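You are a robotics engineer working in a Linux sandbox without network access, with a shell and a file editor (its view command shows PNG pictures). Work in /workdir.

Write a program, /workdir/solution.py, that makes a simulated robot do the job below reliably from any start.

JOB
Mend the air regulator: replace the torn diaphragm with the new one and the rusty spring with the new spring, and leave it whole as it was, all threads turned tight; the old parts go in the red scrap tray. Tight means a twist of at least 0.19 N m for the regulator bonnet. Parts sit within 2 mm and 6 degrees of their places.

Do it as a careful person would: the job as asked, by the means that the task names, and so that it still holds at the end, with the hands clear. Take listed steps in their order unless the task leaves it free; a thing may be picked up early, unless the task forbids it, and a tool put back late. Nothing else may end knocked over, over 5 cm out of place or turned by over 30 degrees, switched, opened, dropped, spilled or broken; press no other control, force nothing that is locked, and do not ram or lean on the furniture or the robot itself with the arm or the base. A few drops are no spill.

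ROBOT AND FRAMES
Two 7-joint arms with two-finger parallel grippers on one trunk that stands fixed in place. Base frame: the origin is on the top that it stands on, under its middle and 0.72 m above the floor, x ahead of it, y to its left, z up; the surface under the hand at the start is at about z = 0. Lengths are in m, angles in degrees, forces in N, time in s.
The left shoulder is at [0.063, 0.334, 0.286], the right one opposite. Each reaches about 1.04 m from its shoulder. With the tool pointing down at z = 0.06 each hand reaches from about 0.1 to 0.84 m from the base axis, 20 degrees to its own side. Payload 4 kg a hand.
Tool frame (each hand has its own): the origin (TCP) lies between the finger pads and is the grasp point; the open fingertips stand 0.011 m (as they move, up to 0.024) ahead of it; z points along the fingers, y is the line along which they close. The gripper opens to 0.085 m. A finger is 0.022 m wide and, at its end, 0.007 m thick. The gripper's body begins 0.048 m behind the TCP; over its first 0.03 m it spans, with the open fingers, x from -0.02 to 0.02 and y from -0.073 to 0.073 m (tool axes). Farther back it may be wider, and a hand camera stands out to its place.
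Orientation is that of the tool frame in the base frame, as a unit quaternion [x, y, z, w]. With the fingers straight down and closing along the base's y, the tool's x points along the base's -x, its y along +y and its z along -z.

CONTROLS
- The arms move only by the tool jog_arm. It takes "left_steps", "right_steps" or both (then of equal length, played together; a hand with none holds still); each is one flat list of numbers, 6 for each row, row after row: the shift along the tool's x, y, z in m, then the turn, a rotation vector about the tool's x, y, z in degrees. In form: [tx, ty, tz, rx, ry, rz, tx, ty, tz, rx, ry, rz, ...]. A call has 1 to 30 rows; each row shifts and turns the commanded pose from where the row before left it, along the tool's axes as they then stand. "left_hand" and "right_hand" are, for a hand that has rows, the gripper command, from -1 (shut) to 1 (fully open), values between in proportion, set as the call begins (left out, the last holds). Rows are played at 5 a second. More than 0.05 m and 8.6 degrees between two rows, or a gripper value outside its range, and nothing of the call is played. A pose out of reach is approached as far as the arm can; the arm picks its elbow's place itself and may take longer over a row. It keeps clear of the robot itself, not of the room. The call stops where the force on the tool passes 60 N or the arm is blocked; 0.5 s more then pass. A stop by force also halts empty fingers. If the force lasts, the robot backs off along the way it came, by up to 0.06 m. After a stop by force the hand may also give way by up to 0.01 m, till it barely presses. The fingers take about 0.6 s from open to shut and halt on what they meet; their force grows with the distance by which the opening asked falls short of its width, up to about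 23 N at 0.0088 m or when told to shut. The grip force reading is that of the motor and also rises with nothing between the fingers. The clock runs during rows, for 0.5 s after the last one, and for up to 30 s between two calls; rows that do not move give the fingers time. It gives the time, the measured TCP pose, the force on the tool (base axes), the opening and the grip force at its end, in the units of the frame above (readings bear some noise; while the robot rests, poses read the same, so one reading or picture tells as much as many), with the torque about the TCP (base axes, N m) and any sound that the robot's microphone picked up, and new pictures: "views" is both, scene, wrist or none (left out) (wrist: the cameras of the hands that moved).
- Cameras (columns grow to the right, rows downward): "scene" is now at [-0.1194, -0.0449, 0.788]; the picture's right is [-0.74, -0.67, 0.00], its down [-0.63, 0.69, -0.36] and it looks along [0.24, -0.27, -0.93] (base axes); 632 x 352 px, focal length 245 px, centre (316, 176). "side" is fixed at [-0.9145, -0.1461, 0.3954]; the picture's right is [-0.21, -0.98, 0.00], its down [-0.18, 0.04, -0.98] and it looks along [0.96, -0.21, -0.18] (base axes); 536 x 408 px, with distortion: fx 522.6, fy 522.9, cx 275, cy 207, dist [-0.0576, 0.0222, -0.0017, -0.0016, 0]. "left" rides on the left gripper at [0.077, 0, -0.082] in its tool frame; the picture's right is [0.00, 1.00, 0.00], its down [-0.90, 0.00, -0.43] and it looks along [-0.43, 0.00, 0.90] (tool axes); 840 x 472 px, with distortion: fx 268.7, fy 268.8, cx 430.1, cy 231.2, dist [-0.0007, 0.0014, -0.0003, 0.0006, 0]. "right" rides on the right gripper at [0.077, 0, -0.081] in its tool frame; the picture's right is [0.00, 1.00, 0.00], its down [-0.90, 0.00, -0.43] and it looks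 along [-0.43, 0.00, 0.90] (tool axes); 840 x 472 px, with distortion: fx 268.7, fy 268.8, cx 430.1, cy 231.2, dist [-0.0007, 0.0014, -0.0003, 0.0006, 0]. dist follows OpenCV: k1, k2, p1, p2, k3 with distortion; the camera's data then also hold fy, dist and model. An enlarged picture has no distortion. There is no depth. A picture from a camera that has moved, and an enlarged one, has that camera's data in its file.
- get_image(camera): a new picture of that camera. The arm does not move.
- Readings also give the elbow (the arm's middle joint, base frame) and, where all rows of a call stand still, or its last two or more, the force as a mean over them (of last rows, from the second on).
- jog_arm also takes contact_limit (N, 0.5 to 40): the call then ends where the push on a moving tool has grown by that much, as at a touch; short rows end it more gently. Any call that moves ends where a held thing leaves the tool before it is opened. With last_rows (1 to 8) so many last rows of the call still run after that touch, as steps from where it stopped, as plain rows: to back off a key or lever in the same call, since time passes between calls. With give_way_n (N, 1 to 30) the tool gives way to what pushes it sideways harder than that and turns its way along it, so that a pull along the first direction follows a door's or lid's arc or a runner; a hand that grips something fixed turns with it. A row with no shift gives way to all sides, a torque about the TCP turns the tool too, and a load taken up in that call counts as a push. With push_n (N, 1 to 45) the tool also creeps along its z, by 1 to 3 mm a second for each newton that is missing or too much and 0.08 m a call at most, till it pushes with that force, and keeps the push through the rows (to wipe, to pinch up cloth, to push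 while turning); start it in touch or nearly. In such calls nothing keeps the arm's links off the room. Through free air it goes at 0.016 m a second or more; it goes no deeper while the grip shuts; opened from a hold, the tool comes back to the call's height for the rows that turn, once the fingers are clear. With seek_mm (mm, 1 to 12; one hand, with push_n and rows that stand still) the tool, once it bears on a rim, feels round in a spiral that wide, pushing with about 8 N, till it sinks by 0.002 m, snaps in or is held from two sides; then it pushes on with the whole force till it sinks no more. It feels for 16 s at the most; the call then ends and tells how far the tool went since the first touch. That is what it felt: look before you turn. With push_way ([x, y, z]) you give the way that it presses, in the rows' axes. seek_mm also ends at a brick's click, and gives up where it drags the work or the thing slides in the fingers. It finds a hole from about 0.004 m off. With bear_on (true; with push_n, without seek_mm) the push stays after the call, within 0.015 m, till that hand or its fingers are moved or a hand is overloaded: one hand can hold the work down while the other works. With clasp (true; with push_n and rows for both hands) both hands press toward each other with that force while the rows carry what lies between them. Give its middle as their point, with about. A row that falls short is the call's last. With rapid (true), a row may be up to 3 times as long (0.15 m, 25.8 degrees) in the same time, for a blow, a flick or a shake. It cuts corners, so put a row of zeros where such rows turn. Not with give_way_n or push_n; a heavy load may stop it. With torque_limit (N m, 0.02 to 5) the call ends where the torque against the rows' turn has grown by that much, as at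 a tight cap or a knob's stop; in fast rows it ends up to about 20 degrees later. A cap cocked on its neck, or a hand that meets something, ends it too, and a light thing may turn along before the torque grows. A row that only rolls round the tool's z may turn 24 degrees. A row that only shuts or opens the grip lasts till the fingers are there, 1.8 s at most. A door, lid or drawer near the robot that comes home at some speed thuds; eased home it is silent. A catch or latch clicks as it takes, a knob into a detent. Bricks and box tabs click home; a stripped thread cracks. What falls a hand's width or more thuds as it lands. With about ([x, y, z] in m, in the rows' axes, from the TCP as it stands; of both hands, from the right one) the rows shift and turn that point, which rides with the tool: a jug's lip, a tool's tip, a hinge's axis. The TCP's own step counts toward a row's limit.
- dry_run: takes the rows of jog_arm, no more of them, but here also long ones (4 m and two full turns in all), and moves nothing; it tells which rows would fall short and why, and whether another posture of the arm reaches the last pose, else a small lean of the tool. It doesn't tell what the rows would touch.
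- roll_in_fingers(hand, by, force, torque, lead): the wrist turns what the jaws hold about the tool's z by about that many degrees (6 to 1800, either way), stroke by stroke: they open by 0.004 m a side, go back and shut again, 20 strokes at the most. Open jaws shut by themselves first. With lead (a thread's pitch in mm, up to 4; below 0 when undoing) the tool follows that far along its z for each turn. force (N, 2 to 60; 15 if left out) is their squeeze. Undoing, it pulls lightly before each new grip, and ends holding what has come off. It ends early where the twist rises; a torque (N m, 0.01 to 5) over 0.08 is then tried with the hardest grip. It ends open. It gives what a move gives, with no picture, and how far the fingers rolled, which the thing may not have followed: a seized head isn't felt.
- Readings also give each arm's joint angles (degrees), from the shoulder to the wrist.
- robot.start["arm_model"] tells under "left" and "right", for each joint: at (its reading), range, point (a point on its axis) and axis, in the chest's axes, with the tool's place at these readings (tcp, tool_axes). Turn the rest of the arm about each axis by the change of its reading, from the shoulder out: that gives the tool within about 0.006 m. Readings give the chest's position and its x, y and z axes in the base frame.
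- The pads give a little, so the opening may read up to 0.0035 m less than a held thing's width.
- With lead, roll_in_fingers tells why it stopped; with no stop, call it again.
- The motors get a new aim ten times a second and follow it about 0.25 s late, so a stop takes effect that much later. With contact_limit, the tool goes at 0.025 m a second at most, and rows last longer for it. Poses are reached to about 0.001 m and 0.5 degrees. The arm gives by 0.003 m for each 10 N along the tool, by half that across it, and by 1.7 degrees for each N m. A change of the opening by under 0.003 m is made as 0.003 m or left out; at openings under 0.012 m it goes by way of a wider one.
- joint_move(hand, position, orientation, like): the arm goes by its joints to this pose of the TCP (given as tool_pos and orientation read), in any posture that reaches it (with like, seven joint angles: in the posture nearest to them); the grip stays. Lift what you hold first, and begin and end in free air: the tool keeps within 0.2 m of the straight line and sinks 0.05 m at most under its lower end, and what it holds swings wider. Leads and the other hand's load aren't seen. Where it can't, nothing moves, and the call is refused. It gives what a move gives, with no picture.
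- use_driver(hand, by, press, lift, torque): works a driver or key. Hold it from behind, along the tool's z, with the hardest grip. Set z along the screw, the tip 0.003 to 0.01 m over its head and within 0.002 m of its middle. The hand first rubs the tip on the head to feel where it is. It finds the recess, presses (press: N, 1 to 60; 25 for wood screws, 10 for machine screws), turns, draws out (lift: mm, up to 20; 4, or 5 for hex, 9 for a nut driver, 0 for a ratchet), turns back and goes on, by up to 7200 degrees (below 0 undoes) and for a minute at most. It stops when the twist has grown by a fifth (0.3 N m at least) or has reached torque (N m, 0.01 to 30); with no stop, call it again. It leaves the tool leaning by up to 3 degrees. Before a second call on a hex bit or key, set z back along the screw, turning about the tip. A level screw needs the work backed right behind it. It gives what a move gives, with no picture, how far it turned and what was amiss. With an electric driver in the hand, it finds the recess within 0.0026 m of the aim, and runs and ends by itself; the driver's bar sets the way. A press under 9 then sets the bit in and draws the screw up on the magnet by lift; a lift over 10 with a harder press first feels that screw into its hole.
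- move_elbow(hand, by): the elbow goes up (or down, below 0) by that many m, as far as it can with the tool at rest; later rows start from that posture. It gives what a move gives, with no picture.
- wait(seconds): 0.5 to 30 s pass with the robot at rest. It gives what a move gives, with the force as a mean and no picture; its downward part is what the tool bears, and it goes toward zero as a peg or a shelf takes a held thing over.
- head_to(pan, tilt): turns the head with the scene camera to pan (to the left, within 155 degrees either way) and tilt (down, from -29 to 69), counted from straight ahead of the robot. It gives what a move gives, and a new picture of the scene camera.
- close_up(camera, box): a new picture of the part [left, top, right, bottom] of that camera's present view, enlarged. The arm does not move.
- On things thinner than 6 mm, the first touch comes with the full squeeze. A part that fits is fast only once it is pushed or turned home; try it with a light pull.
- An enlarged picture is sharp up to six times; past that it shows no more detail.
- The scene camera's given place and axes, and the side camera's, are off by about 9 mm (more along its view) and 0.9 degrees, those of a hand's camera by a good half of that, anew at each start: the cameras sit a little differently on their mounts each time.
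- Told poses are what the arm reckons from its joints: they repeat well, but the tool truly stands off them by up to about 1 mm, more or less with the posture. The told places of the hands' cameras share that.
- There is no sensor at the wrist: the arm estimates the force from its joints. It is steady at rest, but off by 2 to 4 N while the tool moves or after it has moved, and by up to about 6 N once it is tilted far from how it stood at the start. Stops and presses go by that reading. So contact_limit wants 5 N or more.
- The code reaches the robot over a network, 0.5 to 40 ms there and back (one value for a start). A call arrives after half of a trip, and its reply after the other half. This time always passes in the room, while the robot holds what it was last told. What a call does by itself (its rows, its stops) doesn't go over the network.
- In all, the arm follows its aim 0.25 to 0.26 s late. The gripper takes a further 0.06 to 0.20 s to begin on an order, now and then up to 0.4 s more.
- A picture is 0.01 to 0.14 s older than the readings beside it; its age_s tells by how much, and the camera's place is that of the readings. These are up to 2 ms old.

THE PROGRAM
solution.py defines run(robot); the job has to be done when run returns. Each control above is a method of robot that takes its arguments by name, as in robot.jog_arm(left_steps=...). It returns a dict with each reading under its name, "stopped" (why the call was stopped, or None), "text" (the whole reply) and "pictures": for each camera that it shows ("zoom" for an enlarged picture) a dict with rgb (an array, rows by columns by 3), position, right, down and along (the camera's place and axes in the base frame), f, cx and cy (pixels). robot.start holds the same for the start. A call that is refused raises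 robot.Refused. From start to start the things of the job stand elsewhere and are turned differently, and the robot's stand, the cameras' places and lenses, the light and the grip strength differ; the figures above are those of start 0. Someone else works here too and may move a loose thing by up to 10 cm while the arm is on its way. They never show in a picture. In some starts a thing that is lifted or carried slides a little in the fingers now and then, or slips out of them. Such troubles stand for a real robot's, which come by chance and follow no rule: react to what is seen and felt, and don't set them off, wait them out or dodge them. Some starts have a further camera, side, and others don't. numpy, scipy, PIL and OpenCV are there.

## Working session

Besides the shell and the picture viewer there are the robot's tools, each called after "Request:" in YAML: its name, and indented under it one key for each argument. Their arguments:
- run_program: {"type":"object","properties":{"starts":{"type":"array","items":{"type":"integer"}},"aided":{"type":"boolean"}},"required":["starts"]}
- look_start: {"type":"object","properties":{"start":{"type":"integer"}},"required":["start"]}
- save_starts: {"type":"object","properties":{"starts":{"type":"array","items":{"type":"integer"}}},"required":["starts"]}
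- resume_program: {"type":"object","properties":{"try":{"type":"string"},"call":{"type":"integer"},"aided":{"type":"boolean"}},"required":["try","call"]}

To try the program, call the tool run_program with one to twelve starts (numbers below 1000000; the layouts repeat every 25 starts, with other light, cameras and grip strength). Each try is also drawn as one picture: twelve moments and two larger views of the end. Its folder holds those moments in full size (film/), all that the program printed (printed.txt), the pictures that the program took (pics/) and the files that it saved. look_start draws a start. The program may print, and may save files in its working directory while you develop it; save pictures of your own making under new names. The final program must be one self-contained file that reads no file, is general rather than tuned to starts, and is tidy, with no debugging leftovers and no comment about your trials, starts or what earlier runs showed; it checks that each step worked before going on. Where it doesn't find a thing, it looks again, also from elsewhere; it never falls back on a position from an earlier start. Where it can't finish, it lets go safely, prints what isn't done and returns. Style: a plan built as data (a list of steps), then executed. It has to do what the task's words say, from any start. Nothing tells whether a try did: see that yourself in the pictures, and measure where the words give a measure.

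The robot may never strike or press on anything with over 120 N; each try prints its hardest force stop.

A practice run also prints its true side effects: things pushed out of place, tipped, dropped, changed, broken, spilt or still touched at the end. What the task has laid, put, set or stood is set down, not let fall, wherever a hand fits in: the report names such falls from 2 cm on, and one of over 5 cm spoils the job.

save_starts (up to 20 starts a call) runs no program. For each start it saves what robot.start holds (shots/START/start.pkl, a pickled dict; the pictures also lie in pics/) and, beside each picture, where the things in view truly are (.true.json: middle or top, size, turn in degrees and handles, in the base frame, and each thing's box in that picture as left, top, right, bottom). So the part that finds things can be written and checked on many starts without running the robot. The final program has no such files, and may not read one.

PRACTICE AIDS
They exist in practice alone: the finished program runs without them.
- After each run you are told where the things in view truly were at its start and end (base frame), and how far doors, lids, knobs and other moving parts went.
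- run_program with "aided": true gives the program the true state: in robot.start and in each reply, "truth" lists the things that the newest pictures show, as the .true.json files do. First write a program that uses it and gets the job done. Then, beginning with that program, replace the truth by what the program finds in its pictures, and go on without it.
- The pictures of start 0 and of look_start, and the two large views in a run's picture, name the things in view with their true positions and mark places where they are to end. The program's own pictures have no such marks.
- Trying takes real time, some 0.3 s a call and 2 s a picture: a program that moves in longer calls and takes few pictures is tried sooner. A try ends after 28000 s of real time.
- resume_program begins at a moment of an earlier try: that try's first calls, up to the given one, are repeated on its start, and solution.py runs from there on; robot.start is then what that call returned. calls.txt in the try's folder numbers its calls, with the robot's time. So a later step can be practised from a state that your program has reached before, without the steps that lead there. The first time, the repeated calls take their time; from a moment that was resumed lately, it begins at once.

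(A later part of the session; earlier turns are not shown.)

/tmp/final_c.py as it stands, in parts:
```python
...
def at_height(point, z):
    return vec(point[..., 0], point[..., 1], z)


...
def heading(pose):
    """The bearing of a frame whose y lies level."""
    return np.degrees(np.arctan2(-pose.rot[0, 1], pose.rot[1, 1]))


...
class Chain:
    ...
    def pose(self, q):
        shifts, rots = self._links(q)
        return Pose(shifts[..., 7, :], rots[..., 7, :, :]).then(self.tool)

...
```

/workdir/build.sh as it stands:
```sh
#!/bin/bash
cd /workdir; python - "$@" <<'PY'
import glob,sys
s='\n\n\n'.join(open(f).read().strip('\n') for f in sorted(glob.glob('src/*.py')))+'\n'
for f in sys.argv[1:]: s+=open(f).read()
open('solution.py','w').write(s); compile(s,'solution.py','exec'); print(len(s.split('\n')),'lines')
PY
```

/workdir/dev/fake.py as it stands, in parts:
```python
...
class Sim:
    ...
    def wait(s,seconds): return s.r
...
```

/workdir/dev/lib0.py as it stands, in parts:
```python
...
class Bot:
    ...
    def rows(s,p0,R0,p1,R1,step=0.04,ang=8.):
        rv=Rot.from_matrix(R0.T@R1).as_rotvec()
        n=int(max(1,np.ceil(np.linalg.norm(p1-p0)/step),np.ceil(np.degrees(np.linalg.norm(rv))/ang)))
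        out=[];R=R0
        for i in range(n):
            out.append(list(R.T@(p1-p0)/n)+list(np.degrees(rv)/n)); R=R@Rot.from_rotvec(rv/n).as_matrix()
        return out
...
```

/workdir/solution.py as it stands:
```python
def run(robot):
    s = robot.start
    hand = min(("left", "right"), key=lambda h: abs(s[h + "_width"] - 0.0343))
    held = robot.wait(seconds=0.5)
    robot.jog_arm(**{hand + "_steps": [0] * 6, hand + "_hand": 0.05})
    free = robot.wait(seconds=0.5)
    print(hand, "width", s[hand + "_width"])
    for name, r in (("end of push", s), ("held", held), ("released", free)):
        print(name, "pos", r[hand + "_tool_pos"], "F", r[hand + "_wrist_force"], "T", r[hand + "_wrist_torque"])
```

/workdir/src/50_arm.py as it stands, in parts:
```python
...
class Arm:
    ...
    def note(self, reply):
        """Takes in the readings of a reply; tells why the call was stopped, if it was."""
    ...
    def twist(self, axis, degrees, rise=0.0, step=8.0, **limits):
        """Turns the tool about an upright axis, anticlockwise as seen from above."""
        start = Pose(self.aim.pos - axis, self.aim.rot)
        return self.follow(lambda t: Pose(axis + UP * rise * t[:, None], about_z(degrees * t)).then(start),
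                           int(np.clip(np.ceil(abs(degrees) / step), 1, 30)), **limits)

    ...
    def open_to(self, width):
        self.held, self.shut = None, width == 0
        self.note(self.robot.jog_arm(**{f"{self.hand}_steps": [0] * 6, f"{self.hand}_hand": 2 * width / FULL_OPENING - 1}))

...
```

Request:
resume_program:
  try: "053_start2048"
  call: 347

```text
start 2048: the program ran to its end; ended at 599 s after 3 calls; force stops 0; side effects: none; picture: runs/064_start2048/film.png
truly, at the start (base frame, m): new diaphragm middle [0.092, -0.102, 0.009], turned -155.0 degrees; new spring middle [0.234, -0.158, 0.017], turned 79.0 degrees; regulator bonnet middle [0.095, -0.209, 0.094], turned -45.0 degrees; scrap top [0.278, -0.474, 0.004], turned -48.0 degrees; regulator leaflet middle [0.36, -0.075, 0.133], turned -49.0 degrees; red scrap tray middle [0.278, -0.474, 0.015], turned -48.0 degrees
truly, at the end (base frame, m): new diaphragm middle [0.096, -0.209, 0.072], turned -35.0 degrees; new spring middle [0.096, -0.209, 0.084], turned 179.0 degrees; regulator bonnet middle [0.095, -0.209, 0.094], turned 146.0 degrees; torn diaphragm middle [0.249, -0.502, 0.013], turned -74.0 degrees; rusty spring middle [0.292, -0.461, 0.021], turned -5.0 degrees; scrap top [0.278, -0.474, 0.004], turned -48.0 degrees; regulator leaflet middle [0.36, -0.075, 0.133], turned -49.0 degrees; red scrap tray middle [0.278, -0.474, 0.015], turned -48.0 degrees
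left width 0.0343
end of push pos [0.0959, -0.2083, 0.1182] F [-2.4, -1.4, 1.4] T [-0.04, -0.12, 0.27]
held pos [0.0959, -0.2083, 0.1182] F [-2.6, -1.2, 1.3] T [-0.04, -0.12, 0.28]
released pos [0.0967, -0.2078, 0.1182] F [-1.0, -0.6, 0.9] T [0.13, 0.22, -0.15]
```

```bash
cd /workdir; cat > dev/x_probe.py <<'E'


def run(robot):
    np.set_printoptions(precision=4, suppress=True, linewidth=220)
    st = robot.start
    hand = min(("left", "right"), key=lambda h: abs(st[h + "_width"] - 0.0343))
    arm = Arm.__new__(Arm); arm.robot, arm.hand, arm.held = robot, hand, None; arm.note(st); arm.aim = arm.pose
    def state(what):
        r = robot.get_image(camera=hand); b = [t for t in r["truth"] if t["name"] == "regulator bonnet"][0]
        w = robot.wait(seconds=0.5); arm.note(w)
        print(f"{what:10s} aim {heading(arm.aim):.1f} hand {heading(arm.pose):.2f} tilt {np.degrees(np.arctan2(-arm.pose.rot[2,0],-arm.pose.rot[2,2])):.1f} bonnet {b['yaw']} {b.get('foot_top_z')} w {arm.width} g {w[hand+'_gripper_force']} F {w[hand+'_wrist_force']} T {w[hand+'_wrist_torque']} q {arm.q}")
        return np.array(b.get("centre") or b["top"])
    axis = at_height(state("start"), 0.057)
    arm.open_to(0.0443); state("open")
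    arm.twist(axis, 30); state("back")
    arm.open_to(0); state("grip")
    for i in range(9):
        arm.twist(axis, -3, step=1.5); state("tighten")
    arm.open_to(0.0443); state("open")
    arm.open_to(0); state("grip")
    for i in range(12):
        arm.twist(axis, 3, step=1.5); state("loosen")
    arm.open_to(0.0443); state("open")
    print(" " * 2100)
E
./build.sh dev/x_probe.py; awk '$1>=296' runs/052_start2041/calls.txt | awk '{printf "%s:%.1f ", $1, $2-p; p=$2}'
```

```text
1762 lines
296:495.3 297:4.5 298:0.9 299:2.9 300:1.6 301:3.4 302:0.9 303:2.9 304:0.9 305:3.7 306:1.0 307:2.9 308:1.4 309:2.9 310:1.1 311:2.9 312:1.2 313:5.4 314:1.1 315:2.9 316:1.2 317:2.9 318:0.9 319:3.1 320:1.1 321:2.9 322:1.0 323:3.1 324:1.6 325:2.9 326:1.1 327:3.2 328:1.4 329:2.9 330:1.1 331:3.1 332:1.5 333:1.3 334:0.9 335:1.1 336:1.4 337:0.9 338:0.9 339:0.7 340:1.1 341:0.9 342:1.3 343:0.9 344:0.9 345:2.1 346:1.0 347:0.0 348:4.6 
```

Request:
resume_program:
  try: "052_start2041"
  call: 342
  aided: true

```text
start 2041: the program ran to its end; ended at 640 s after 83 calls; force stops 0; side effects: none; picture: runs/065_start2041/film.png
truly, at the start (base frame, m): new diaphragm middle [0.249, 0.3, 0.009], turned 60.0 degrees; new spring middle [0.213, 0.23, 0.017], turned 134.0 degrees; regulator bonnet middle [0.13, 0.165, 0.094], turned 90.0 degrees; scrap top [0.202, 0.472, 0.004], turned 113.0 degrees; red scrap tray middle [0.202, 0.472, 0.015], turned 113.0 degrees
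truly, at the end (base frame, m): new diaphragm middle [0.13, 0.165, 0.072], turned 40.0 degrees; new spring middle [0.13, 0.164, 0.084], turned 153.0 degrees; regulator bonnet middle [0.13, 0.165, 0.094], turned -125.0 degrees; torn diaphragm middle [0.241, 0.486, 0.013], turned 149.0 degrees; scrap top [0.202, 0.472, 0.004], turned 113.0 degrees; regulator leaflet middle [-0.128, 0.286, 0.133], turned 87.0 degrees; red scrap tray middle [0.202, 0.472, 0.015], turned 113.0 degrees
21] q [ 76.1  37.8  -9.1  91.5   7.1  51.1 -41.2]
loosen     aim -129.9 hand -129.95 tilt -0.1 bonnet -125.0 [0.057, 0.131] w 0.0348 g 28.6 F [4.7, 0.3, 1.1] T [0.16, 0.7, -0.31] q [ 75.5  37.9 -10.   91.5   7.8  51.1 -38.4]
open       aim -129.9 hand -129.95 tilt -0.1 bonnet -125.0 [0.057, 0.131] w 0.0441 g 0.1 F [4.7, 0.2, 1.0] T [0.16, 0.7, -0.25] q [ 75.5  37.9 -10.   91.5   7.8  51.1 -38.4]
```

```bash
cd /workdir; cp /tmp/final_c.py solution.py; cat $(ls -d runs/*_start2041 | tail -1)/printed.txt | cut -c1-220
```

```text
start      aim -168.9 hand -168.86 tilt -0.1 bonnet -156.0 [0.057, 0.131] w 0.0339 g 29.3 F [5.8, -1.2, 1.0] T [0.3, 0.32, 0.13] q [ 82.2  37.3   0.7  91.7  -0.4  50.9 -70.3]
open       aim -168.9 hand -169.45 tilt -0.1 bonnet -156.0 [0.057, 0.131] w 0.0444 g 0.1 F [3.6, -1.6, 1.5] T [0.38, 0.45, 0.03] q [ 82.4  37.3   0.8  91.7  -0.5  50.8 -70.9]
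back       aim -138.9 hand -139.14 tilt -0.0 bonnet -156.0 [0.057, 0.131] w 0.0444 g 0.0 F [2.8, 0.0, -0.6] T [-0.03, 0.32, -0.13] q [ 77.3  37.7  -7.4  91.5   5.9  51.1 -45.9]
grip       aim -138.9 hand -139.14 tilt -0.1 bonnet -156.0 [0.057, 0.131] w 0.0339 g 28.7 F [2.6, 0.0, -0.4] T [-0.01, 0.29, -0.13] q [ 77.3  37.7  -7.4  91.5   5.9  51.1 -45.9]
tighten    aim -141.9 hand -141.57 tilt -0.1 bonnet -158.0 [0.057, 0.131] w 0.0339 g 29.5 F [3.1, -0.3, -0.7] T [0.08, 0.27, 0.3] q [ 77.7  37.6  -6.8  91.5   5.4  51.1 -48. ]
tighten    aim -144.9 hand -144.47 tilt -0.1 bonnet -161.0 [0.057, 0.131] w 0.0339 g 28.4 F [3.0, -0.9, -1.6] T [0.12, 0.29, 0.22] q [ 78.1  37.6  -6.   91.5   4.7  51.  -50.3]
tighten    aim -147.9 hand -147.37 tilt -0.1 bonnet -161.0 [0.057, 0.131] w 0.0339 g 27.8 F [1.7, -1.7, 0.2] T [0.1, 0.31, 0.3] q [ 78.7  37.5  -5.2  91.6   4.2  51.  -52.8]
tighten    aim -150.9 hand -150.09 tilt -0.1 bonnet -161.0 [0.057, 0.131] w 0.0345 g 28.8 F [3.6, -1.4, -0.4] T [0.21, 0.25, 0.42] q [ 79.1  37.5  -4.5  91.6   3.6  50.9 -55. ]
tighten    aim -153.9 hand -153.40 tilt -0.2 bonnet -161.0 [0.057, 0.131] w 0.0348 g 28.5 F [4.0, -1.9, -1.0] T [0.44, 0.41, 0.39] q [ 79.8  37.4  -3.5  91.6   2.9  50.9 -57.9]
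tighten    aim -156.9 hand -156.35 tilt -0.1 bonnet -161.0 [0.057, 0.131] w 0.0348 g 28.6 F [3.5, -2.3, -0.8] T [0.39, 0.45, 0.23] q [ 80.3  37.4  -2.8  91.7   2.3  50.9 -60.3]
tighten    aim -159.9 hand -159.27 tilt -0.1 bonnet -161.0 [0.057, 0.131] w 0.0348 g 28.5 F [4.1, -2.5, -1.0] T [0.42, 0.5, 0.31] q [ 80.7  37.4  -2.   91.7   1.7  50.9 -62.7]
tighten    aim -162.9 hand -162.51 tilt -0.1 bonnet -161.0 [0.057, 0.131] w 0.0348 g 29.2 F [3.9, -2.9, -0.9] T [0.56, 0.57, 0.08] q [ 81.3  37.3  -1.1  91.7   1.   51.  -65.3]
tighten    aim -165.9 hand -165.52 tilt -0.0 bonnet -161.0 [0.057, 0.131] w 0.0348 g 28.9 F [3.9, -2.2, 0.0] T [0.46, 0.47, 0.05] q [ 81.6  37.3  -0.4  91.7   0.3  50.9 -67.7]
open       aim -165.9 hand -165.99 tilt -0.0 bonnet -161.0 [0.057, 0.131] w 0.0441 g 0.0 F [3.6, -2.0, -0.2] T [0.41, 0.44, -0.16] q [ 81.7  37.3  -0.3  91.7   0.2  50.9 -68.1]
grip       aim -165.9 hand -165.99 tilt -0.0 bonnet -161.0 [0.057, 0.131] w 0.0348 g 28.7 F [3.6, -1.9, 0.0] T [0.42, 0.46, -0.16] q [ 81.7  37.3  -0.3  91.7   0.2  50.9 -68.1]
loosen     aim -162.9 hand -163.79 tilt -0.0 bonnet -159.0 [0.057, 0.131] w 0.0348 g 28.6 F [2.9, -1.4, -0.2] T [0.38, 0.43, -0.52] q [ 81.3  37.3  -0.9  91.7   0.7  50.9 -66.3]
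loosen     aim -159.9 hand -161.00 tilt -0.0 bonnet -156.0 [0.057, 0.131] w 0.0348 g 28.6 F [3.1, -1.5, -1.0] T [0.37, 0.47, -0.46] q [ 80.8  37.3  -1.7  91.7   1.2  50.9 -63.9]
loosen     aim -156.9 hand -157.63 tilt -0.0 bonnet -153.0 [0.057, 0.131] w 0.0348 g 28.9 F [3.2, -1.6, -0.3] T [0.37, 0.36, -0.38] q [ 80.2  37.4  -2.6  91.6   1.9  50.9 -61.1]
loosen     aim -153.9 hand -154.71 tilt -0.1 bonnet -150.0 [0.057, 0.131] w 0.0348 g 29.0 F [3.1, -0.8, -0.8] T [0.23, 0.32, -0.42] q [ 79.6  37.4  -3.4  91.6   2.5  50.9 -58.6]
loosen     aim -150.9 hand -151.76 tilt -0.1 bonnet -147.0 [0.057, 0.131] w 0.0348 g 28.9 F [2.4, -0.6, -0.6] T [0.17, 0.25, -0.5] q [ 79.1  37.5  -4.2  91.6   3.1  50.9 -56.3]
loosen     aim -147.9 hand -148.31 tilt -0.1 bonnet -143.0 [0.057, 0.131] w 0.0348 g 28.9 F [2.6, -0.4, 0.7] T [0.21, 0.23, -0.39] q [ 78.7  37.5  -5.1  91.7   4.   50.8 -53.5]
loosen     aim -144.9 hand -145.56 tilt -0.1 bonnet -141.0 [0.057, 0.131] w 0.0348 g 28.5 F [1.1, -0.5, 0.5] T [0.26, 0.07, -0.32] q [ 78.2  37.5  -5.8  91.6   4.5  50.9 -51.2]
loosen     aim -141.9 hand -142.44 tilt -0.1 bonnet -138.0 [0.057, 0.131] w 0.0348 g 28.4 F [1.6, -0.9, 1.1] T [0.34, 0.08, -0.31] q [ 77.6  37.6  -6.7  91.6   5.2  50.9 -48.6]
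loosen     aim -138.9 hand -139.29 tilt -0.1 bonnet -135.0 [0.057, 0.131] w 0.0348 g 28.8 F [2.6, -1.4, 1.2] T [0.41, 0.31, -0.2] q [ 77.1  37.7  -7.5  91.6   5.8  51.  -46.1]
loosen     aim -135.9 hand -136.46 tilt -0.1 bonnet -132.0 [0.057, 0.131] w 0.0348 g 28.8 F [3.8, -0.2, 1.4] T [0.19, 0.51, -0.23] q [ 76.6  37.7  -8.3  91.5   6.5  51.  -43.7]
loosen     aim -132.9 hand -133.44 tilt -0.1 bonnet -129.0 [0.057, 0.131] w 0.0348 g 28.4 F [4.0, -0.2, 0.9] T [0.21, 0.57, -0.21] q [ 76.1  37.8  -9.1  91.5   7.1  51.1 -41.2]
loosen     aim -129.9 hand -129.95 tilt -0.1 bonnet -125.0 [0.057, 0.131] w 0.0348 g 28.6 F [4.7, 0.3, 1.1] T [0.16, 0.7, -0.31] q [ 75.5  37.9 -10.   91.5   7.8  51.1 -38.4]
open       aim -129.9 hand -129.95 tilt -0.1 bonnet -125.0 [0.057, 0.131] w 0.0441 g 0.1 F [4.7, 0.2, 1.0] T [0.16, 0.7, -0.25] q [ 75.5  37.9 -10.   91.5   7.8  51.1 -38.4]
                                                                                                                                                                                                                            
```

```bash
cd /workdir; cat > dev/t_twist.py <<'E'
import re,glob,numpy as np,sys
free=[];end=[]
for d in sorted(sum((glob.glob(f'runs/{r}_start*') for r in sys.argv[1:]),[])):
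    L=open(d+'/printed.txt').read().split('\n'); rows=[]
    for l in L:
        m=re.match(r"\s+#(\d+) ([\d.]+) jog_a (.) n(\d+) (\{.*?\}) .*yaw=([-\d.]+) tilt=([-\d.]+) F=(\[.*?\]) T=(\[.*?\]) w=([\d.]+) g=([\d.]+)(.*)",l)
        if m: rows.append(dict(n=int(m[4]),o=m[5],yaw=float(m[6]),T=eval(m[9])[2],w=float(m[10]),g=float(m[11]),stop='STOP' in m[12],rest=m[12]))
    idx=[i for i,r in enumerate(rows) if 'torque_limit' in r['o']]
    if not idx: continue
    f=[round(rows[i]['T']-rows[i+1]['T'],2) for i in idx[:-4] if not rows[i]['stop']]; free+=f
    i=idx[-1]; e=rows[i+1]['T']-rows[i+2]['T']; end.append(e)
    print(d[5:],'g',rows[i]['g'],'free max',max(f,default=0),'early stops',sum(rows[i]['stop'] for i in idx[:-4]),'last',[(round((rows[i-1]['yaw']-rows[i]['yaw'])%360),round(rows[i]['T']-rows[i+1]['T'],2)) for i in idx[-4:-1]],f"push {e:.2f} w {rows[i-1]['w']}->{rows[i+1]['w']}")
print('free',len(free),np.percentile(free,[0,5,50,95,99,100])); print('end',np.sort(end).round(2))
E
python dev/t_twist.py 035 040 047 048 049; grep -l -i -E "crack|strip" runs/*/printed.txt | head
```

```text
035_start43 g 37.4 free max 0.35 early stops 2 last [(96, -0.04), (17, -0.37), (18, -0.18)] push 1.01 w 0.0344->0.0348
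035_start44 g 39.4 free max 0.08 early stops 0 last [(96, 0.0), (26, -0.3), (6, -0.14)] push 0.71 w 0.0346->0.0349
035_start46 g 25.8 free max 0.12 early stops 3 last [(46, -0.18), (10, -0.02), (10, -0.01)] push 0.32 w 0.035->0.035
035_start47 g 22.2 free max 0.1 early stops 0 last [(96, 0.06), (18, -0.28), (4, -0.36)] push 0.30 w 0.0347->0.0344
035_start48 g 23.9 free max 0.05 early stops 0 last [(96, 0.11), (20, -0.18), (4, -0.34)] push 0.32 w 0.0344->0.0348
035_start49 g 27.5 free max 0.29 early stops 0 last [(96, -0.09), (20, -0.28), (10, 0.01)] push 0.54 w 0.0343->0.0341
035_start50 g 28.9 free max 0.08 early stops 0 last [(85, 0.02), (1, -0.23), (1, -0.17)] push 0.39 w 0.0348->0.0348
035_start53 g 37.3 free max 0.04 early stops 1 last [(96, 0.02), (24, -0.31), (3, -0.08)] push 0.52 w 0.0338->0.0346
035_start55 g 32.6 free max 0.07 early stops 1 last [(96, 0.05), (29, -0.25), (2, -0.3)] push 0.65 w 0.0343->0.0347
035_start60 g 26.9 free max 0.07 early stops 0 last [(96, 0.07), (23, -0.24), (2, -0.15)] push 0.44 w 0.0345->0.0348
035_start67 g 27.9 free max 0.12 early stops 0 last [(96, 0.07), (24, -0.04), (1, -0.33)] push 0.37 w 0.0347->0.0343
035_start71 g 32.5 free max 0.05 early stops 0 last [(96, 0.08), (16, -0.22), (13, -0.28)] push 0.34 w 0.0348->0.034
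040_start51 g 24.0 free max 0.16 early stops 1 last [(79, -0.1), (5, -0.19), (4, -0.02)] push 0.32 w 0.0339->0.0349
040_start54 g 39.3 free max 0.09 early stops 0 last [(96, 0.05), (14, -0.23), (3, -0.24)] push 0.88 w 0.0338->0.0338
040_start56 g 30.6 free max 0.05 early stops 0 last [(96, 0.01), (23, -0.39), (2, -0.12)] push 0.69 w 0.034->0.0348
040_start57 g 25.3 free max 0.03 early stops 3 last [(96, 0.16), (28, -0.12), (0, -0.07)] push 0.35 w 0.034->0.0347
040_start58 g 26.7 free max 0.13 early stops 0 last [(96, 0.13), (16, -0.21), (5, -0.22)] push 0.20 w 0.0347->0.0339
040_start59 g 26.1 free max 0.19 early stops 0 last [(33, -0.05), (0, -0.02), (0, -0.06)] push 0.46 w 0.0343->0.0347
040_start61 g 24.6 free max 0.1 early stops 0 last [(96, 0.13), (24, -0.3), (28, -0.01)] push 0.30 w 0.0343->0.0348
040_start62 g 27.0 free max 0.03 early stops 0 last [(96, 0.1), (24, -0.26), (5, -0.29)] push 0.79 w 0.0343->0.0347
040_start63 g 35.6 free max 0.11 early stops 2 last [(91, -0.21), (3, -0.27), (3, -0.21)] push 0.63 w 0.0344->0.0347
040_start66 g 37.8 free max 0.08 early stops 0 last [(96, 0.13), (24, -0.36), (6, -0.18)] push 0.71 w 0.0343->0.0343
040_start92 g 31.6 free max 0.07 early stops 2 last [(96, 0.02), (27, -0.27), (9, -0.26)] push 0.36 w 0.0344->0.0348
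047_start2003 g 34.2 free max 0.05 early stops 2 last [(86, -0.22), (2, -0.21), (2, -0.13)] push 0.66 w 0.0339->0.0344
047_start51 g 21.8 free max 0.18 early stops 0 last [(96, 0.14), (7, -0.21), (11, -0.27)] push 0.26 w 0.0349->0.0336
048_start17 g 30.8 free max 0.13 early stops 0 last [(96, 0.06), (15, -0.26), (4, -0.31)] push 0.31 w 0.0346->0.0349
048_start2003 g 34.8 free max 0.09 early stops 1 last [(96, 0.16), (9, -0.29), (2, -0.12)] push 0.75 w 0.0344->0.0339
048_start24 g 30.4 free max 0.08 early stops 0 last [(96, 0.0), (14, -0.23), (7, 0.14)] push 0.54 w 0.0344->0.0348
048_start4 g 26.0 free max 0.15 early stops 0 last [(96, 0.09), (15, -0.22), (2, -0.24)] push 0.18 w 0.0348->0.0348
048_start9 g 44.8 free max 0.09 early stops 0 last [(96, 0.09), (25, -0.46), (4, -0.27)] push 0.35 w 0.0349->0.0346
049_start13 g 26.5 free max 0.21 early stops 0 last [(96, -0.01), (20, -0.04), (1, -0.27)] push 0.29 w 0.0348->0.0348
049_start24 g 30.9 free max 0.24 early stops 2 last [(95, 0.6), (0, 0.0), (0, -0.11)] push 0.36 w 0.0344->0.0348
049_start4 g 25.4 free max 0.17 early stops 0 last [(96, 0.11), (14, -0.17), (10, -0.31)] push 0.55 w 0.0348->0.0345
049_start7 g 33.9 free max 0.04 early stops 0 last [(96, 0.17), (17, -0.39), (7, -0.08)] push 0.49 w 0.034->0.0344
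free 336 [-0.17 -0.07  0.01  0.12  0.21  0.35]
end [0.18 0.2  0.26 0.29 0.3  0.3  0.31 0.32 0.32 0.32 0.34 0.35 0.35 0.36
 0.36 0.37 0.39 0.44 0.46 0.49 0.52 0.54 0.54 0.55 0.63 0.65 0.66 0.69
 0.71 0.71 0.75 0.79 0.88 1.01]
```

```bash
cd /workdir; ls; ls src dev; wc -l src/*; grep -n "def tighten" -A90 src/60_job.py
```

```text
build.sh
data
dev
pics
runs
shots
solution.py
src
start0
dev:
brief.sh
common.py
dropper.py
dropper1.py
e1.py
e10.py
e11.py
e12.py
e2.py
e3.py
e4.py
e5.py
e6.py
e7.py
e8.py
e9.py
edge.py
fake.py
final_c_backup.txt
grid.py
gv.py
kin.py
lib0.py
lib1.py
logger.py
mont.py
mv.py
shover.py
story.sh
sum.sh
t_2040.py
t_bench.py
t_bench2.py
t_bench3.py
t_btn.py
t_carry.py
t_coil.py
t_diag.py
t_fing.py
t_fing2.py
t_fing3.py
t_held.py
t_hough.py
t_map.py
t_mc0.py
t_mc1.py
t_mc2.py
t_mc3.py
t_mc4.py
t_mc5.py
t_meas.py
t_meas2.py
t_model.py
t_parts.py
t_plan.py
t_prof.py
t_ref.py
t_rel.py
t_rest.py
t_side.py
t_state.py
t_survey.py
t_twist.py
t_var.py
truth.py
v_carry.py
views.py
vis0.py
x_probe.py
x_ref.py
x_seek.py
x_tight.py

src:
00_head.py
10_kin.py
20_parts.py
30_sight.py
40_survey.py
50_arm.py
60_job.py
   36 src/00_head.py
  258 src/10_kin.py
  207 src/20_parts.py
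  215 src/30_sight.py
   66 src/40_survey.py
  322 src/50_arm.py
  623 src/60_job.py
 1727 total
524:    def tighten(self):
525-        """The torque reading is rough, so the thread's end has to stop several strokes running before it is believed."""
526-        if not self.in_regulator(BONNET):
527-            self.fit(BONNET, NECK)
528-        station = self.choose(BONNET, sweeps=SWEEPS)
529-        self.take(station)
530-        self.threaded, stops = max(self.threaded, 0), 0
531-        for _ in range(2 * THREAD_TURN // int(abs(station.sweep))):
532-            turned = self.stroke(station, -1, torque_limit=0.3)
533-            stops = stops + 1 if turned < STROKE / 3 and self.threaded > THREAD_TURN - STROKE else 0
534-            if stops == 3:
535-                self.turn_to(station, self.angle(station) - 8, step=2)
536-                self.open_at(station, 0)
537-                station.arm.glide(station.arm.aim.raised(BONNET.shape.hover))
538-                station.arm.settle()
539-                return self.check_seat(station.arm, BONNET)
540-        self.get_clear()
541-        self.unscrew()
542-        raise Trouble("the bonnet does not come tight")
543-
544-    # ---- getting clear
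545-
546-    def make_room(self):
547-        self.room.choose_homes()
548-
549-    def withdraw(self):
550-        for arm in sorted(self.arms, key=lambda arm: (arm.q == arm.home).all()):
551-            self.room.park(arm)
552-
553-    def take_stock(self, arm):
554-        """A part that the fingers still have, or have caught again, counts as held; any other has gone astray below."""
555-        part, arm.held = arm.held, None
556-        arm.settle()
557-        if arm.width > 0.002:
558-            arm.held, arm.grasp = part, arm.grasp._replace(width=arm.width)
559-            self.places.pop(part, None)
560-            self.measure_load(arm)
561-        else:
562-            below = self.ground(arm.load().pos)
563-            self.places[part] = self.seat(part) if norm((below - self.places[NECK].pos)[:2]) < 0.03 else Pose(below)
564-            self.astray.add(part)
565-
566-    def get_clear(self):
567-        """After a trouble: leaves both hands empty and clear of things."""
568-        for arm in self.arms:
569-            if arm.held:
570-                self.take_stock(arm)
571-            if arm.shut and not arm.held:
572-                arm.open_to(arm.grasp.width + APPROACH_GAP if arm.grasp else FULL_OPENING)
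573-            if self.room.walls:
574-                self.rise(arm)
575-            if arm.held:
576-                self.put_on_bench(arm.held)
577-
578-
579-PLAN = [
580-    ("calibrate the hand cameras", Mechanic.calibrate_cameras),
581-    ("map the bench", Mechanic.map_bench),
582-    ("locate the regulator", Mechanic.locate_regulator),
583-    ("locate the scrap tray", Mechanic.locate_tray),
584-    ("locate the new diaphragm", Mechanic.locate, NEW_DIAPHRAGM),
585-    ("locate the new spring", Mechanic.locate, NEW_SPRING),
586-    ("choose where the idle arm waits", Mechanic.make_room),
587-    ("unscrew the bonnet", Mechanic.unscrew),
588-    ("lay the bonnet aside", Mechanic.lay_aside, BONNET),
589-    ("lay the spring button aside", Mechanic.lay_aside, BUTTON),
590-    ("scrap the rusty spring", Mechanic.scrap, RUSTY_SPRING),
591-    ("scrap the torn diaphragm", Mechanic.scrap, TORN_DIAPHRAGM),
592-    ("fit the new diaphragm", Mechanic.fit, NEW_DIAPHRAGM, NECK),
593-    ("fit the new spring", Mechanic.fit, NEW_SPRING, NEW_DIAPHRAGM),
594-    ("put the spring button back", Mechanic.fit, BUTTON, NEW_SPRING),
595-    ("put the bonnet back", Mechanic.fit, BONNET, NECK),
596-    ("screw the bonnet tight", Mechanic.tighten),
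597-    ("take the hands away", Mechanic.withdraw),
598-]
599-ATTEMPTS = 8
600-
601-
602-def attempt(mechanic, words, step, *arguments):
603-    """Tries a step several times; tells whether it worked."""
604-    for count in range(ATTEMPTS):
605-        try:
606-            if count:
607-                mechanic.get_clear()
608-            step(mechanic, *arguments)
609-            print(f"Done: {words}.")
610-            return True
611-        except (Trouble, mechanic.robot.Refused) as trouble:
612-            print(f"Trouble while trying to {words}: {trouble}.")
613-    return False
614-
```

```bash
cd /workdir; cat src/50_arm.py
```

```text
# --------------------------------------------------------------------------- the arms

class Arm:
    """One arm with its hand and camera. `aim` is the commanded pose, `pose` the measured one."""

    def __init__(self, robot, hand):
        self.robot, self.hand = robot, hand
        self.chain = Chain(robot.start, hand)
        self.held, self.grasp, self.shut = None, None, False
        self.note(robot.start)
        self.home, self.aim, self.dead_ends = self.q, self.pose, []
        self.lens = robot.start["pictures"][hand]
        self.camera = self.pose.inverse().then(told_pose(self.lens))

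    def note(self, reply):
        """Takes in the readings of a reply; tells why the call was stopped, if it was."""
        position, orientation, angles, self.width = (reply[f"{self.hand}_{name}"] for name in (
            "tool_pos", "orientation", "joint angles", "width"))
        self.pose, self.q = Pose(np.array(position), Rotation.from_quat(orientation).as_matrix()), np.array(angles)
        if self.held and ("held thing" in str(reply["stopped"]) or not self.spans(self.grasp)):
            self.aim = self.pose
            raise Trouble(f"the {self.held.name} slipped in the fingers")
        return reply["stopped"]

    def in_tool(self):
        """The balls of the hand and, after them, of what it holds."""
        balls = hand_balls(self.width)
        return np.vstack([balls, self.held.shape.balls(self.grasp.pose.inverse())]) if self.held else balls

    def balls(self, q):
        return self.chain.balls(q, self.in_tool())

    def follow(self, path, count, **limits):
        """Plays a path, a function from 0..1 to poses, in so many rows; tells whether something stopped the tool."""
        rows = []
        for goal in zip(*path(np.linspace(0, 1, count + 1)[1:])):
            way = self.aim.inverse().then(Pose(*goal))
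            row = np.r_[way.pos.round(4), Rotation.from_matrix(way.rot).as_rotvec(degrees=True).round(2)]
            self.aim = self.aim.changed(np.r_[row[:3], np.radians(row[3:])])
            rows += row.tolist()
        stopped = self.note(self.robot.jog_arm(**{f"{self.hand}_steps": rows}, **limits))
        if stopped and "contact_limit" not in limits:
            self.aim = self.pose
        elif stopped:
            poses = path(np.linspace(0, 1, 500))
            self.aim = poses.at((norm(poses.pos - self.pose.pos) + 0.03 * norm(poses.rot - self.pose.rot).sum(1)).argmin())
        if norm(self.aim.pos - self.pose.pos) > 0.008:
            self.aim = self.pose
            raise Trouble(f"the {self.hand} arm did not follow")
        return bool(stopped)

    def glide(self, goal, step=0.01, **limits):
        start = self.aim
        shift, rotvec = goal.pos - start.pos, Rotation.from_matrix(start.rot.T @ goal.rot).as_rotvec()
        count = int(np.clip(np.ceil(max(norm(shift) / step, norm(rotvec) / 0.1)), 1, 30))
        return self.follow(lambda t: Pose(start.pos + shift * t[:, None], start.rot @ turn(rotvec * t[:, None])), count, **limits)

    def twist(self, axis, degrees, rise=0.0, step=8.0, **limits):
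        """Turns the tool about an upright axis, anticlockwise as seen from above."""
        start = Pose(self.aim.pos - axis, self.aim.rot)
        return self.follow(lambda t: Pose(axis + UP * rise * t[:, None], about_z(degrees * t)).then(start),
                           int(np.clip(np.ceil(abs(degrees) / step), 1, 30)), **limits)

    def swing(self, q, goal=None):
        """By the joints to a posture, or to the pose that this posture stands for; in halves if the whole is refused."""
        aim = goal or self.chain.pose(q)
        try:
            stopped = self.note(self.robot.joint_move(hand=self.hand, position=aim.pos.tolist(), like=q.tolist(),
                                                      orientation=Rotation.from_matrix(aim.rot).as_quat().tolist()))
        except self.robot.Refused:
            if abs(q - self.q).max() < 10:
                raise
            self.swing((self.q + q) / 2)
            return self.swing(q, goal)
        self.aim = self.pose if stopped else aim
        if stopped:
            raise Trouble(f"the {self.hand} arm was stopped on its way")

    def feel_home(self):
        """Presses down and feels round in a small spiral until the held part sinks."""
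        self.note(self.robot.jog_arm(**{f"{self.hand}_steps": [0] * 60}, push_n=8, seek_mm=3, push_way=(-self.pose.rot[2]).tolist()))
        self.aim = self.pose

    def open_to(self, width):
        self.held, self.shut = None, width == 0
        self.note(self.robot.jog_arm(**{f"{self.hand}_steps": [0] * 6, f"{self.hand}_hand": 2 * width / FULL_OPENING - 1}))

    def settle(self):
        self.note(self.robot.wait(seconds=0.5))

    def load(self):
        """The pose of the part that the hand holds."""
        return self.pose.then(self.grasp.pose.inverse())

    def spans(self, grasp):
        return abs(self.width - grasp.width) < 0.003

    def hides(self, eye, points):
        return behind_solid(self.pose.inner(eye), self.pose.inner(points), lambda p: finger_distance(p, self.width) < 0)

    def view(self, pose):
        return View(self.lens, pose.then(self.camera))

    def glance(self):
        return Picture(self.robot.get_image(camera=self.hand)["pictures"][self.hand], self.pose.then(self.camera))

    def close_up(self, points):
        box = self.view(self.pose).box_around(points)
        return Picture(self.robot.close_up(camera=self.hand, box=box)["pictures"]["zoom"], self.pose.then(self.camera))

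    def calibrate(self):
        """Learns from the look of its own fingers how the camera truly sits on the hand."""
        self.open_to(0.05)
        self.settle()
        edges, spread = finger_edges(self.width), spread_of([0.005, 0.005, 0.007], (0.35, 0.35), 0.35)
        picture = self.close_up(self.pose.outer(grid((-0.02, 0.025), (-0.05, 0.05), (-0.03, 0.035))))
        change, support = fit_edges(picture, edges, self.pose, spread, 30000)
        self.camera = Pose(np.zeros(3)).changed(change).inverse().then(self.camera)
        return support


class Site(NamedTuple):
    """Where a hand is wanted with a part."""
    part: Part
    spots: list                 # poses of the part to choose from
    ignore: set                 # what the hand may come close to there
    costs: np.ndarray = 0.0     # how unwelcome each spot (row) is at each yaw (column)
    yaws: tuple = ALL_ROUND     # by how much a spot may be turned about the vertical
    sweeps: tuple = (0,)        # by one of these angles the hand has to be free to turn there
    slack: float = 0.0          # the part may be let go this far above the spot
    shove: float = 0.0          # the hand has to be free to go this far along the spot's x


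class Station(NamedTuple):
    """A way for an arm to work at a site; it is free if its mark is above zero. The posture hovers over the spot."""
    mark: float
    arm: Arm
    grasp: Grasp
    site: Site
    spot: Pose
    sweep: float
    posture: np.ndarray


class Room:
    """Where everything has been seen to stand, and which moves that leaves free."""

    def __init__(self, arms):
        self.arms, self.places = arms, {}
        self.bench = self.walls = None
        self.random = np.random.default_rng(0)
        balls = np.vstack([arm.balls(arm.q) for arm in arms])
        self.known_free = balls[:, :3] + circle(balls[:, 3] + 0.04, 0, 8)

    def bound(self, bench):
        """The arms are kept over the bench and within the space that they took up at the start."""
        self.bench = ConvexHull(bench[:, :2])
        self.walls = ConvexHull(np.vstack([bench, *self.known_free])[:, :2])

    def robot_balls(self):
        return np.vstack([MAST] + [arm.balls(arm.q) for arm in self.arms])

    def distance(self, points, ignore=()):
        """How far points lie outside the room left for the things."""
        return np.min([points[..., 2] * 0 + 1] + [thing.distance(pose.inner(points)) - thing.margin
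                                                  for thing, pose in self.places.items() if thing not in ignore], axis=0)

    def clearance(self, points, part):
        """How far points lie from the other things, the robot and the bench's edge."""
        robot = self.robot_balls()
        to_robot = (cdist(points.reshape(-1, 3), robot[:, :3]) - robot[:, 3]).min(1).reshape(points.shape[:-1])
        return np.min([self.distance(points, {part}), to_robot, depth_inside(self.bench, points)], axis=0)

    def brink(self, points):
        """How unwelcome it is to have a part this near the bench's edge, over which it could roll."""
        return (np.maximum(0.19 - depth_inside(self.bench, points), 0) / 0.07) ** 2

    def spare(self, arm, q, in_tool, ignore=()):
        """For each posture and moving ball, its distance from anything it must not touch; the other arm is at home."""
        balls = arm.chain.balls(q, in_tool)
        link = np.r_[arm.chain.link, np.full(len(in_tool), 7)]
        centres, radii = balls[:, link > 1, :3], balls[0, link > 1, 3]
        robot = np.vstack([MAST] + [other.balls(other.home) for other in self.arms if other is not arm])
        to_robot = (cdist(centres.reshape(-1, 3), robot[:, :3]) - robot[:, 3]).min(1).reshape(centres.shape[:2])
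        own = balls[:, None, link < 3]
        to_own = np.where(link[link > 1, None] > link[link < 3] + 2, norm(centres[:, :, None] - own[..., :3]) - own[..., 3], 1)
        return np.min([np.minimum(to_robot, to_own.min(2)) - 0.01, centres[..., 2], depth_inside(self.walls, centres),
                       self.distance(centres, ignore)], axis=0) - radii

    def stations(self, arm, grasp, site):
        """The marks, spots, sweeps and postures of all the ways for an arm to come down on a site with a grasp."""
        which, yaws, sweeps = grid(np.arange(len(site.spots)), site.yaws, site.sweeps).T
        pos, rot = Pose(*map(np.array, zip(*site.spots))).at(which)
        spots, hover = Pose(pos, about_z(yaws) @ rot), site.part.shape.hover
        postures, reached = arm.chain.posture(spots.then(grasp.pose).raised(hover))
        marks = np.where(reached, np.minimum(arm.chain.spare_angle(postures) / 15, 1), -9)
        in_tool, q = hand_balls(grasp.width + APPROACH_GAP), postures.copy()
        work = [(0, i / 8) for i in range(1, 9) if sweeps.any() or site.shove]
        for height, done in [(hover, 0), (hover / 2, 0), (site.slack, 0)] + work:
            free = np.flatnonzero(marks > 0)
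            if len(free):
                goal = spots.at(free).spun(done * sweeps[free]).then(Pose(vec(done * site.shove, 0))).then(grasp.pose).raised(height)
                for _ in range(3):
                    q[free], error = arm.chain.step(q[free], goal)
                spare = self.spare(arm, q[free], in_tool, site.ignore | {site.part} if done else site.ignore)
                spare[:, -FINGER_BALLS:] = 5 * spare[:, -FINGER_BALLS:] + 0.01
                marks[free] = np.min([marks[free], spare.min(1) / 0.02, arm.chain.spare_angle(q[free]) / 15, 2 - error / 1e-3], axis=0)
        costs = np.broadcast_to(site.costs, (len(site.spots), len(site.yaws))).repeat(len(site.sweeps))
        change = abs(postures - arm.q)
        carried_round = bool(arm.held) * np.maximum(change[:, 0] - 90, 0)
        costs = (costs + (abs(sweeps).max() - abs(sweeps)) / 20 + change.max(1) / 1000 + carried_round / 60
                 + sum(abs(postures - q)[:, :6].max(1) < 40 for q in arm.dead_ends))
        return np.maximum(marks, 0) * np.exp(-costs), spots, sweeps, postures

    def station(self, arm, grasp, site):
        marks, spots, sweeps, postures = self.stations(arm, grasp, site)
        best = marks.argmax()
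        return Station(marks[best], arm, grasp, site, spots.at(best), sweeps[best], postures[best])

    def lookouts(self, arm, middle, count):
        """Free postures with the hand well above the bench around a point."""
        x, y, z, yaw, lean = self.random.uniform((-0.25, -0.3, 0.13, 0, -35), (0.3, 0.3, 0.45, 360, 35), (count, 5)).T
        q, reached = arm.chain.posture(Pose(vec(x + middle[0], y + middle[1], z), tool_frame(yaw, lean)))
        q = q[reached & (arm.chain.spare_angle(q) > 0)]
        return q[self.spare(arm, q, arm.in_tool()).min(1) > 0.025]

    def lookout(self, points, weights, ignore):
        """The arm and posture whose camera sees most of the points, and how well it sees each."""
        options = []
        for arm in self.arms:
            other = np.vstack([MAST] + [other.balls(other.home) for other in self.arms if other is not arm])
            postures = np.vstack([arm.q, self.lookouts(arm, np.average(points, 0, weights), 300)])
            for q, pose, balls in zip(postures, zip(*arm.chain.pose(postures)), arm.balls(postures)):
                view = arm.view(Pose(*pose))
                eye = view.camera.pos
                quality = (view.shows(points, 30) * np.clip((unit(eye - points)[:, 2] - 0.55) / 0.3, 0, 1)
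                           * np.clip((0.6 - norm(eye - points)) / 0.2, 0, 1))
                if quality @ weights > 0.3 * max([mark for mark, *_ in options], default=0):
                    seen = np.flatnonzero(quality)
                    quality[seen] *= ~(behind_balls(eye, points[seen], np.vstack([other, balls]))
                                       | behind_solid(eye, points[seen], lambda p: self.distance(p[:, ::3], ignore) < 0, 0.004))
                    options.append((quality @ weights * (1 if (q == arm.q).all() else 0.9 - abs(q - arm.q).max() / 2000), arm, q, quality))
        if not options:
            raise Trouble("no hand can bring its camera near enough")
        return max(options, key=lambda option: option[0])[1:]

    def choose_homes(self):
        """Takes each arm to a posture to wait in, easy to get to and far from where the other one has to reach."""
        for arm, other in (self.arms, self.arms[::-1]):
            goals = np.array([at_height(pose.pos, 0) for thing, pose in self.places.items() if thing is not LEAFLET])
            work = np.vstack([*np.linspace(goals, goals + 0.45 * UP, 6), *np.linspace(goals + 0.45 * UP, other.chain.shoulder, 6)])
            postures = np.vstack([arm.home, self.lookouts(arm, arm.chain.shoulder + vec(0.25, 0), 1500)])
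            centres = arm.balls(postures)[:, np.count_nonzero(arm.chain.link < 2):, :3]
            gaps = cdist(centres.reshape(-1, 3), work).min(1).reshape(len(postures), -1)
            crowding = np.exp(-gaps / 0.08).sum(1) + np.exp(-self.spare(arm, postures, arm.in_tool()).min(1) / 0.04) * 5
            ranked = postures[(crowding + abs(postures - arm.q).max(1) / 300).argsort()]
            self.travel(arm, next((q for q in ranked if self.toll(arm, arm.home, q, 0.002) < BARRED), arm.home))
            arm.home = arm.q

    def toll(self, arm, start, end, least):
        """What a swing costs beyond its time: much if it is barred, a little where it passes near things or carries near the edge."""
        q = np.linspace(start, end, int(abs(end - start)[:6].max() + abs(end - start)[6] / 4) + 2)
        if self.spare(arm, q[::8], arm.in_tool()).min() < least:
            return BARRED
        spare, tool = self.spare(arm, q, arm.in_tool()).min(1), arm.chain.pose(q).pos
        strays = norm(tool - np.linspace(tool[0], tool[-1], len(q))).max() > 0.15 or tool[:, 2].min() < tool[[0, -1], 2].min() - 0.035
        risks = 30 * np.maximum(0.025 - spare, 0) + bool(arm.held) * self.brink(tool) / SWING_SPEED
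        return BARRED if strays or spare.min() < least else risks.sum()

    def route(self, arm, start, goal):
        """The postures, if any, through which the arm can swing: quickly, with room to spare, and low when it carries."""
        ends, lifted = np.array([start, goal]), np.linspace(start, goal, 5)
        poses = arm.chain.pose(lifted)
        poses = Pose(np.linspace(*poses.pos[[0, -1]], 5), poses.rot)
        near = [*(ends + self.random.normal(size=(40, 1, 7)) * [8, 8, 5, 10, 15, 15, 25])]
        for height in np.arange(0.02, 0.21, 0.03):
            for _ in range(3):
                lifted, _ = arm.chain.step(lifted, poses.raised(height))
            near.append(lifted)
        near = np.vstack(near)
        near = near[(arm.chain.spare_angle(near) > -3) & (self.spare(arm, near, arm.in_tool()).min(1) > 0.005)]
        nodes = np.vstack([ends, near, self.lookouts(arm, poses.pos.mean(0), 500)])
        least = min(self.spare(arm, ends, arm.in_tool()).min() - 0.001, 0.002)
        tool = arm.chain.pose(nodes).pos
        risks = bool(arm.held) * (10 * tool[:, 2] ** 2 + self.brink(tool) / 2)
        costs = cdist(nodes, nodes, "chebyshev") / SWING_SPEED * (1 + risks + risks[:, None]) + 1.5
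        checked, best = {}, (BARRED, [])
        for count in range(2000):
            lengths, before = dijkstra(costs, indices=0, return_predecessors=True)
            if lengths[1] >= best[0] * (1 - count / 400 * (best[0] < BARRED)):
                break
            path = [1]
            while path[0]:
                path.insert(0, before[path[0]])
            legs = list(zip(path, path[1:]))
            for leg in set(legs) - checked.keys():
                checked[leg] = self.toll(arm, *nodes[[*leg]], least)
                costs[leg] += checked[leg]
            best = min(best, (sum(costs[leg] for leg in legs), list(nodes[path[1:]])), key=lambda route: route[0])
        return best[1]

    def go(self, arm, posture, pose=None):
        """Swings to a posture, by way of home if there is no shorter way."""
        if not pose and abs(arm.q - posture).max() < 2:
            return
        for stops in ([arm.q, posture], [arm.q, arm.home, posture]):
            routes = [self.route(arm, *ends) for ends in zip(stops, stops[1:])]
            if all(routes):
                for q in sum(routes, [])[:-1]:
                    arm.swing(q)
                return arm.swing(posture, pose)
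        arm.dead_ends.append(posture)
        raise Trouble(f"the {arm.hand} arm has no free way")

    def park(self, arm):
        self.go(arm, arm.home)
        arm.home = arm.q

    def travel(self, arm, posture, pose=None):
        """Sends the other arm home and this one to a posture."""
        self.park(next(other for other in self.arms if other is not arm))
        self.go(arm, posture, pose)
```

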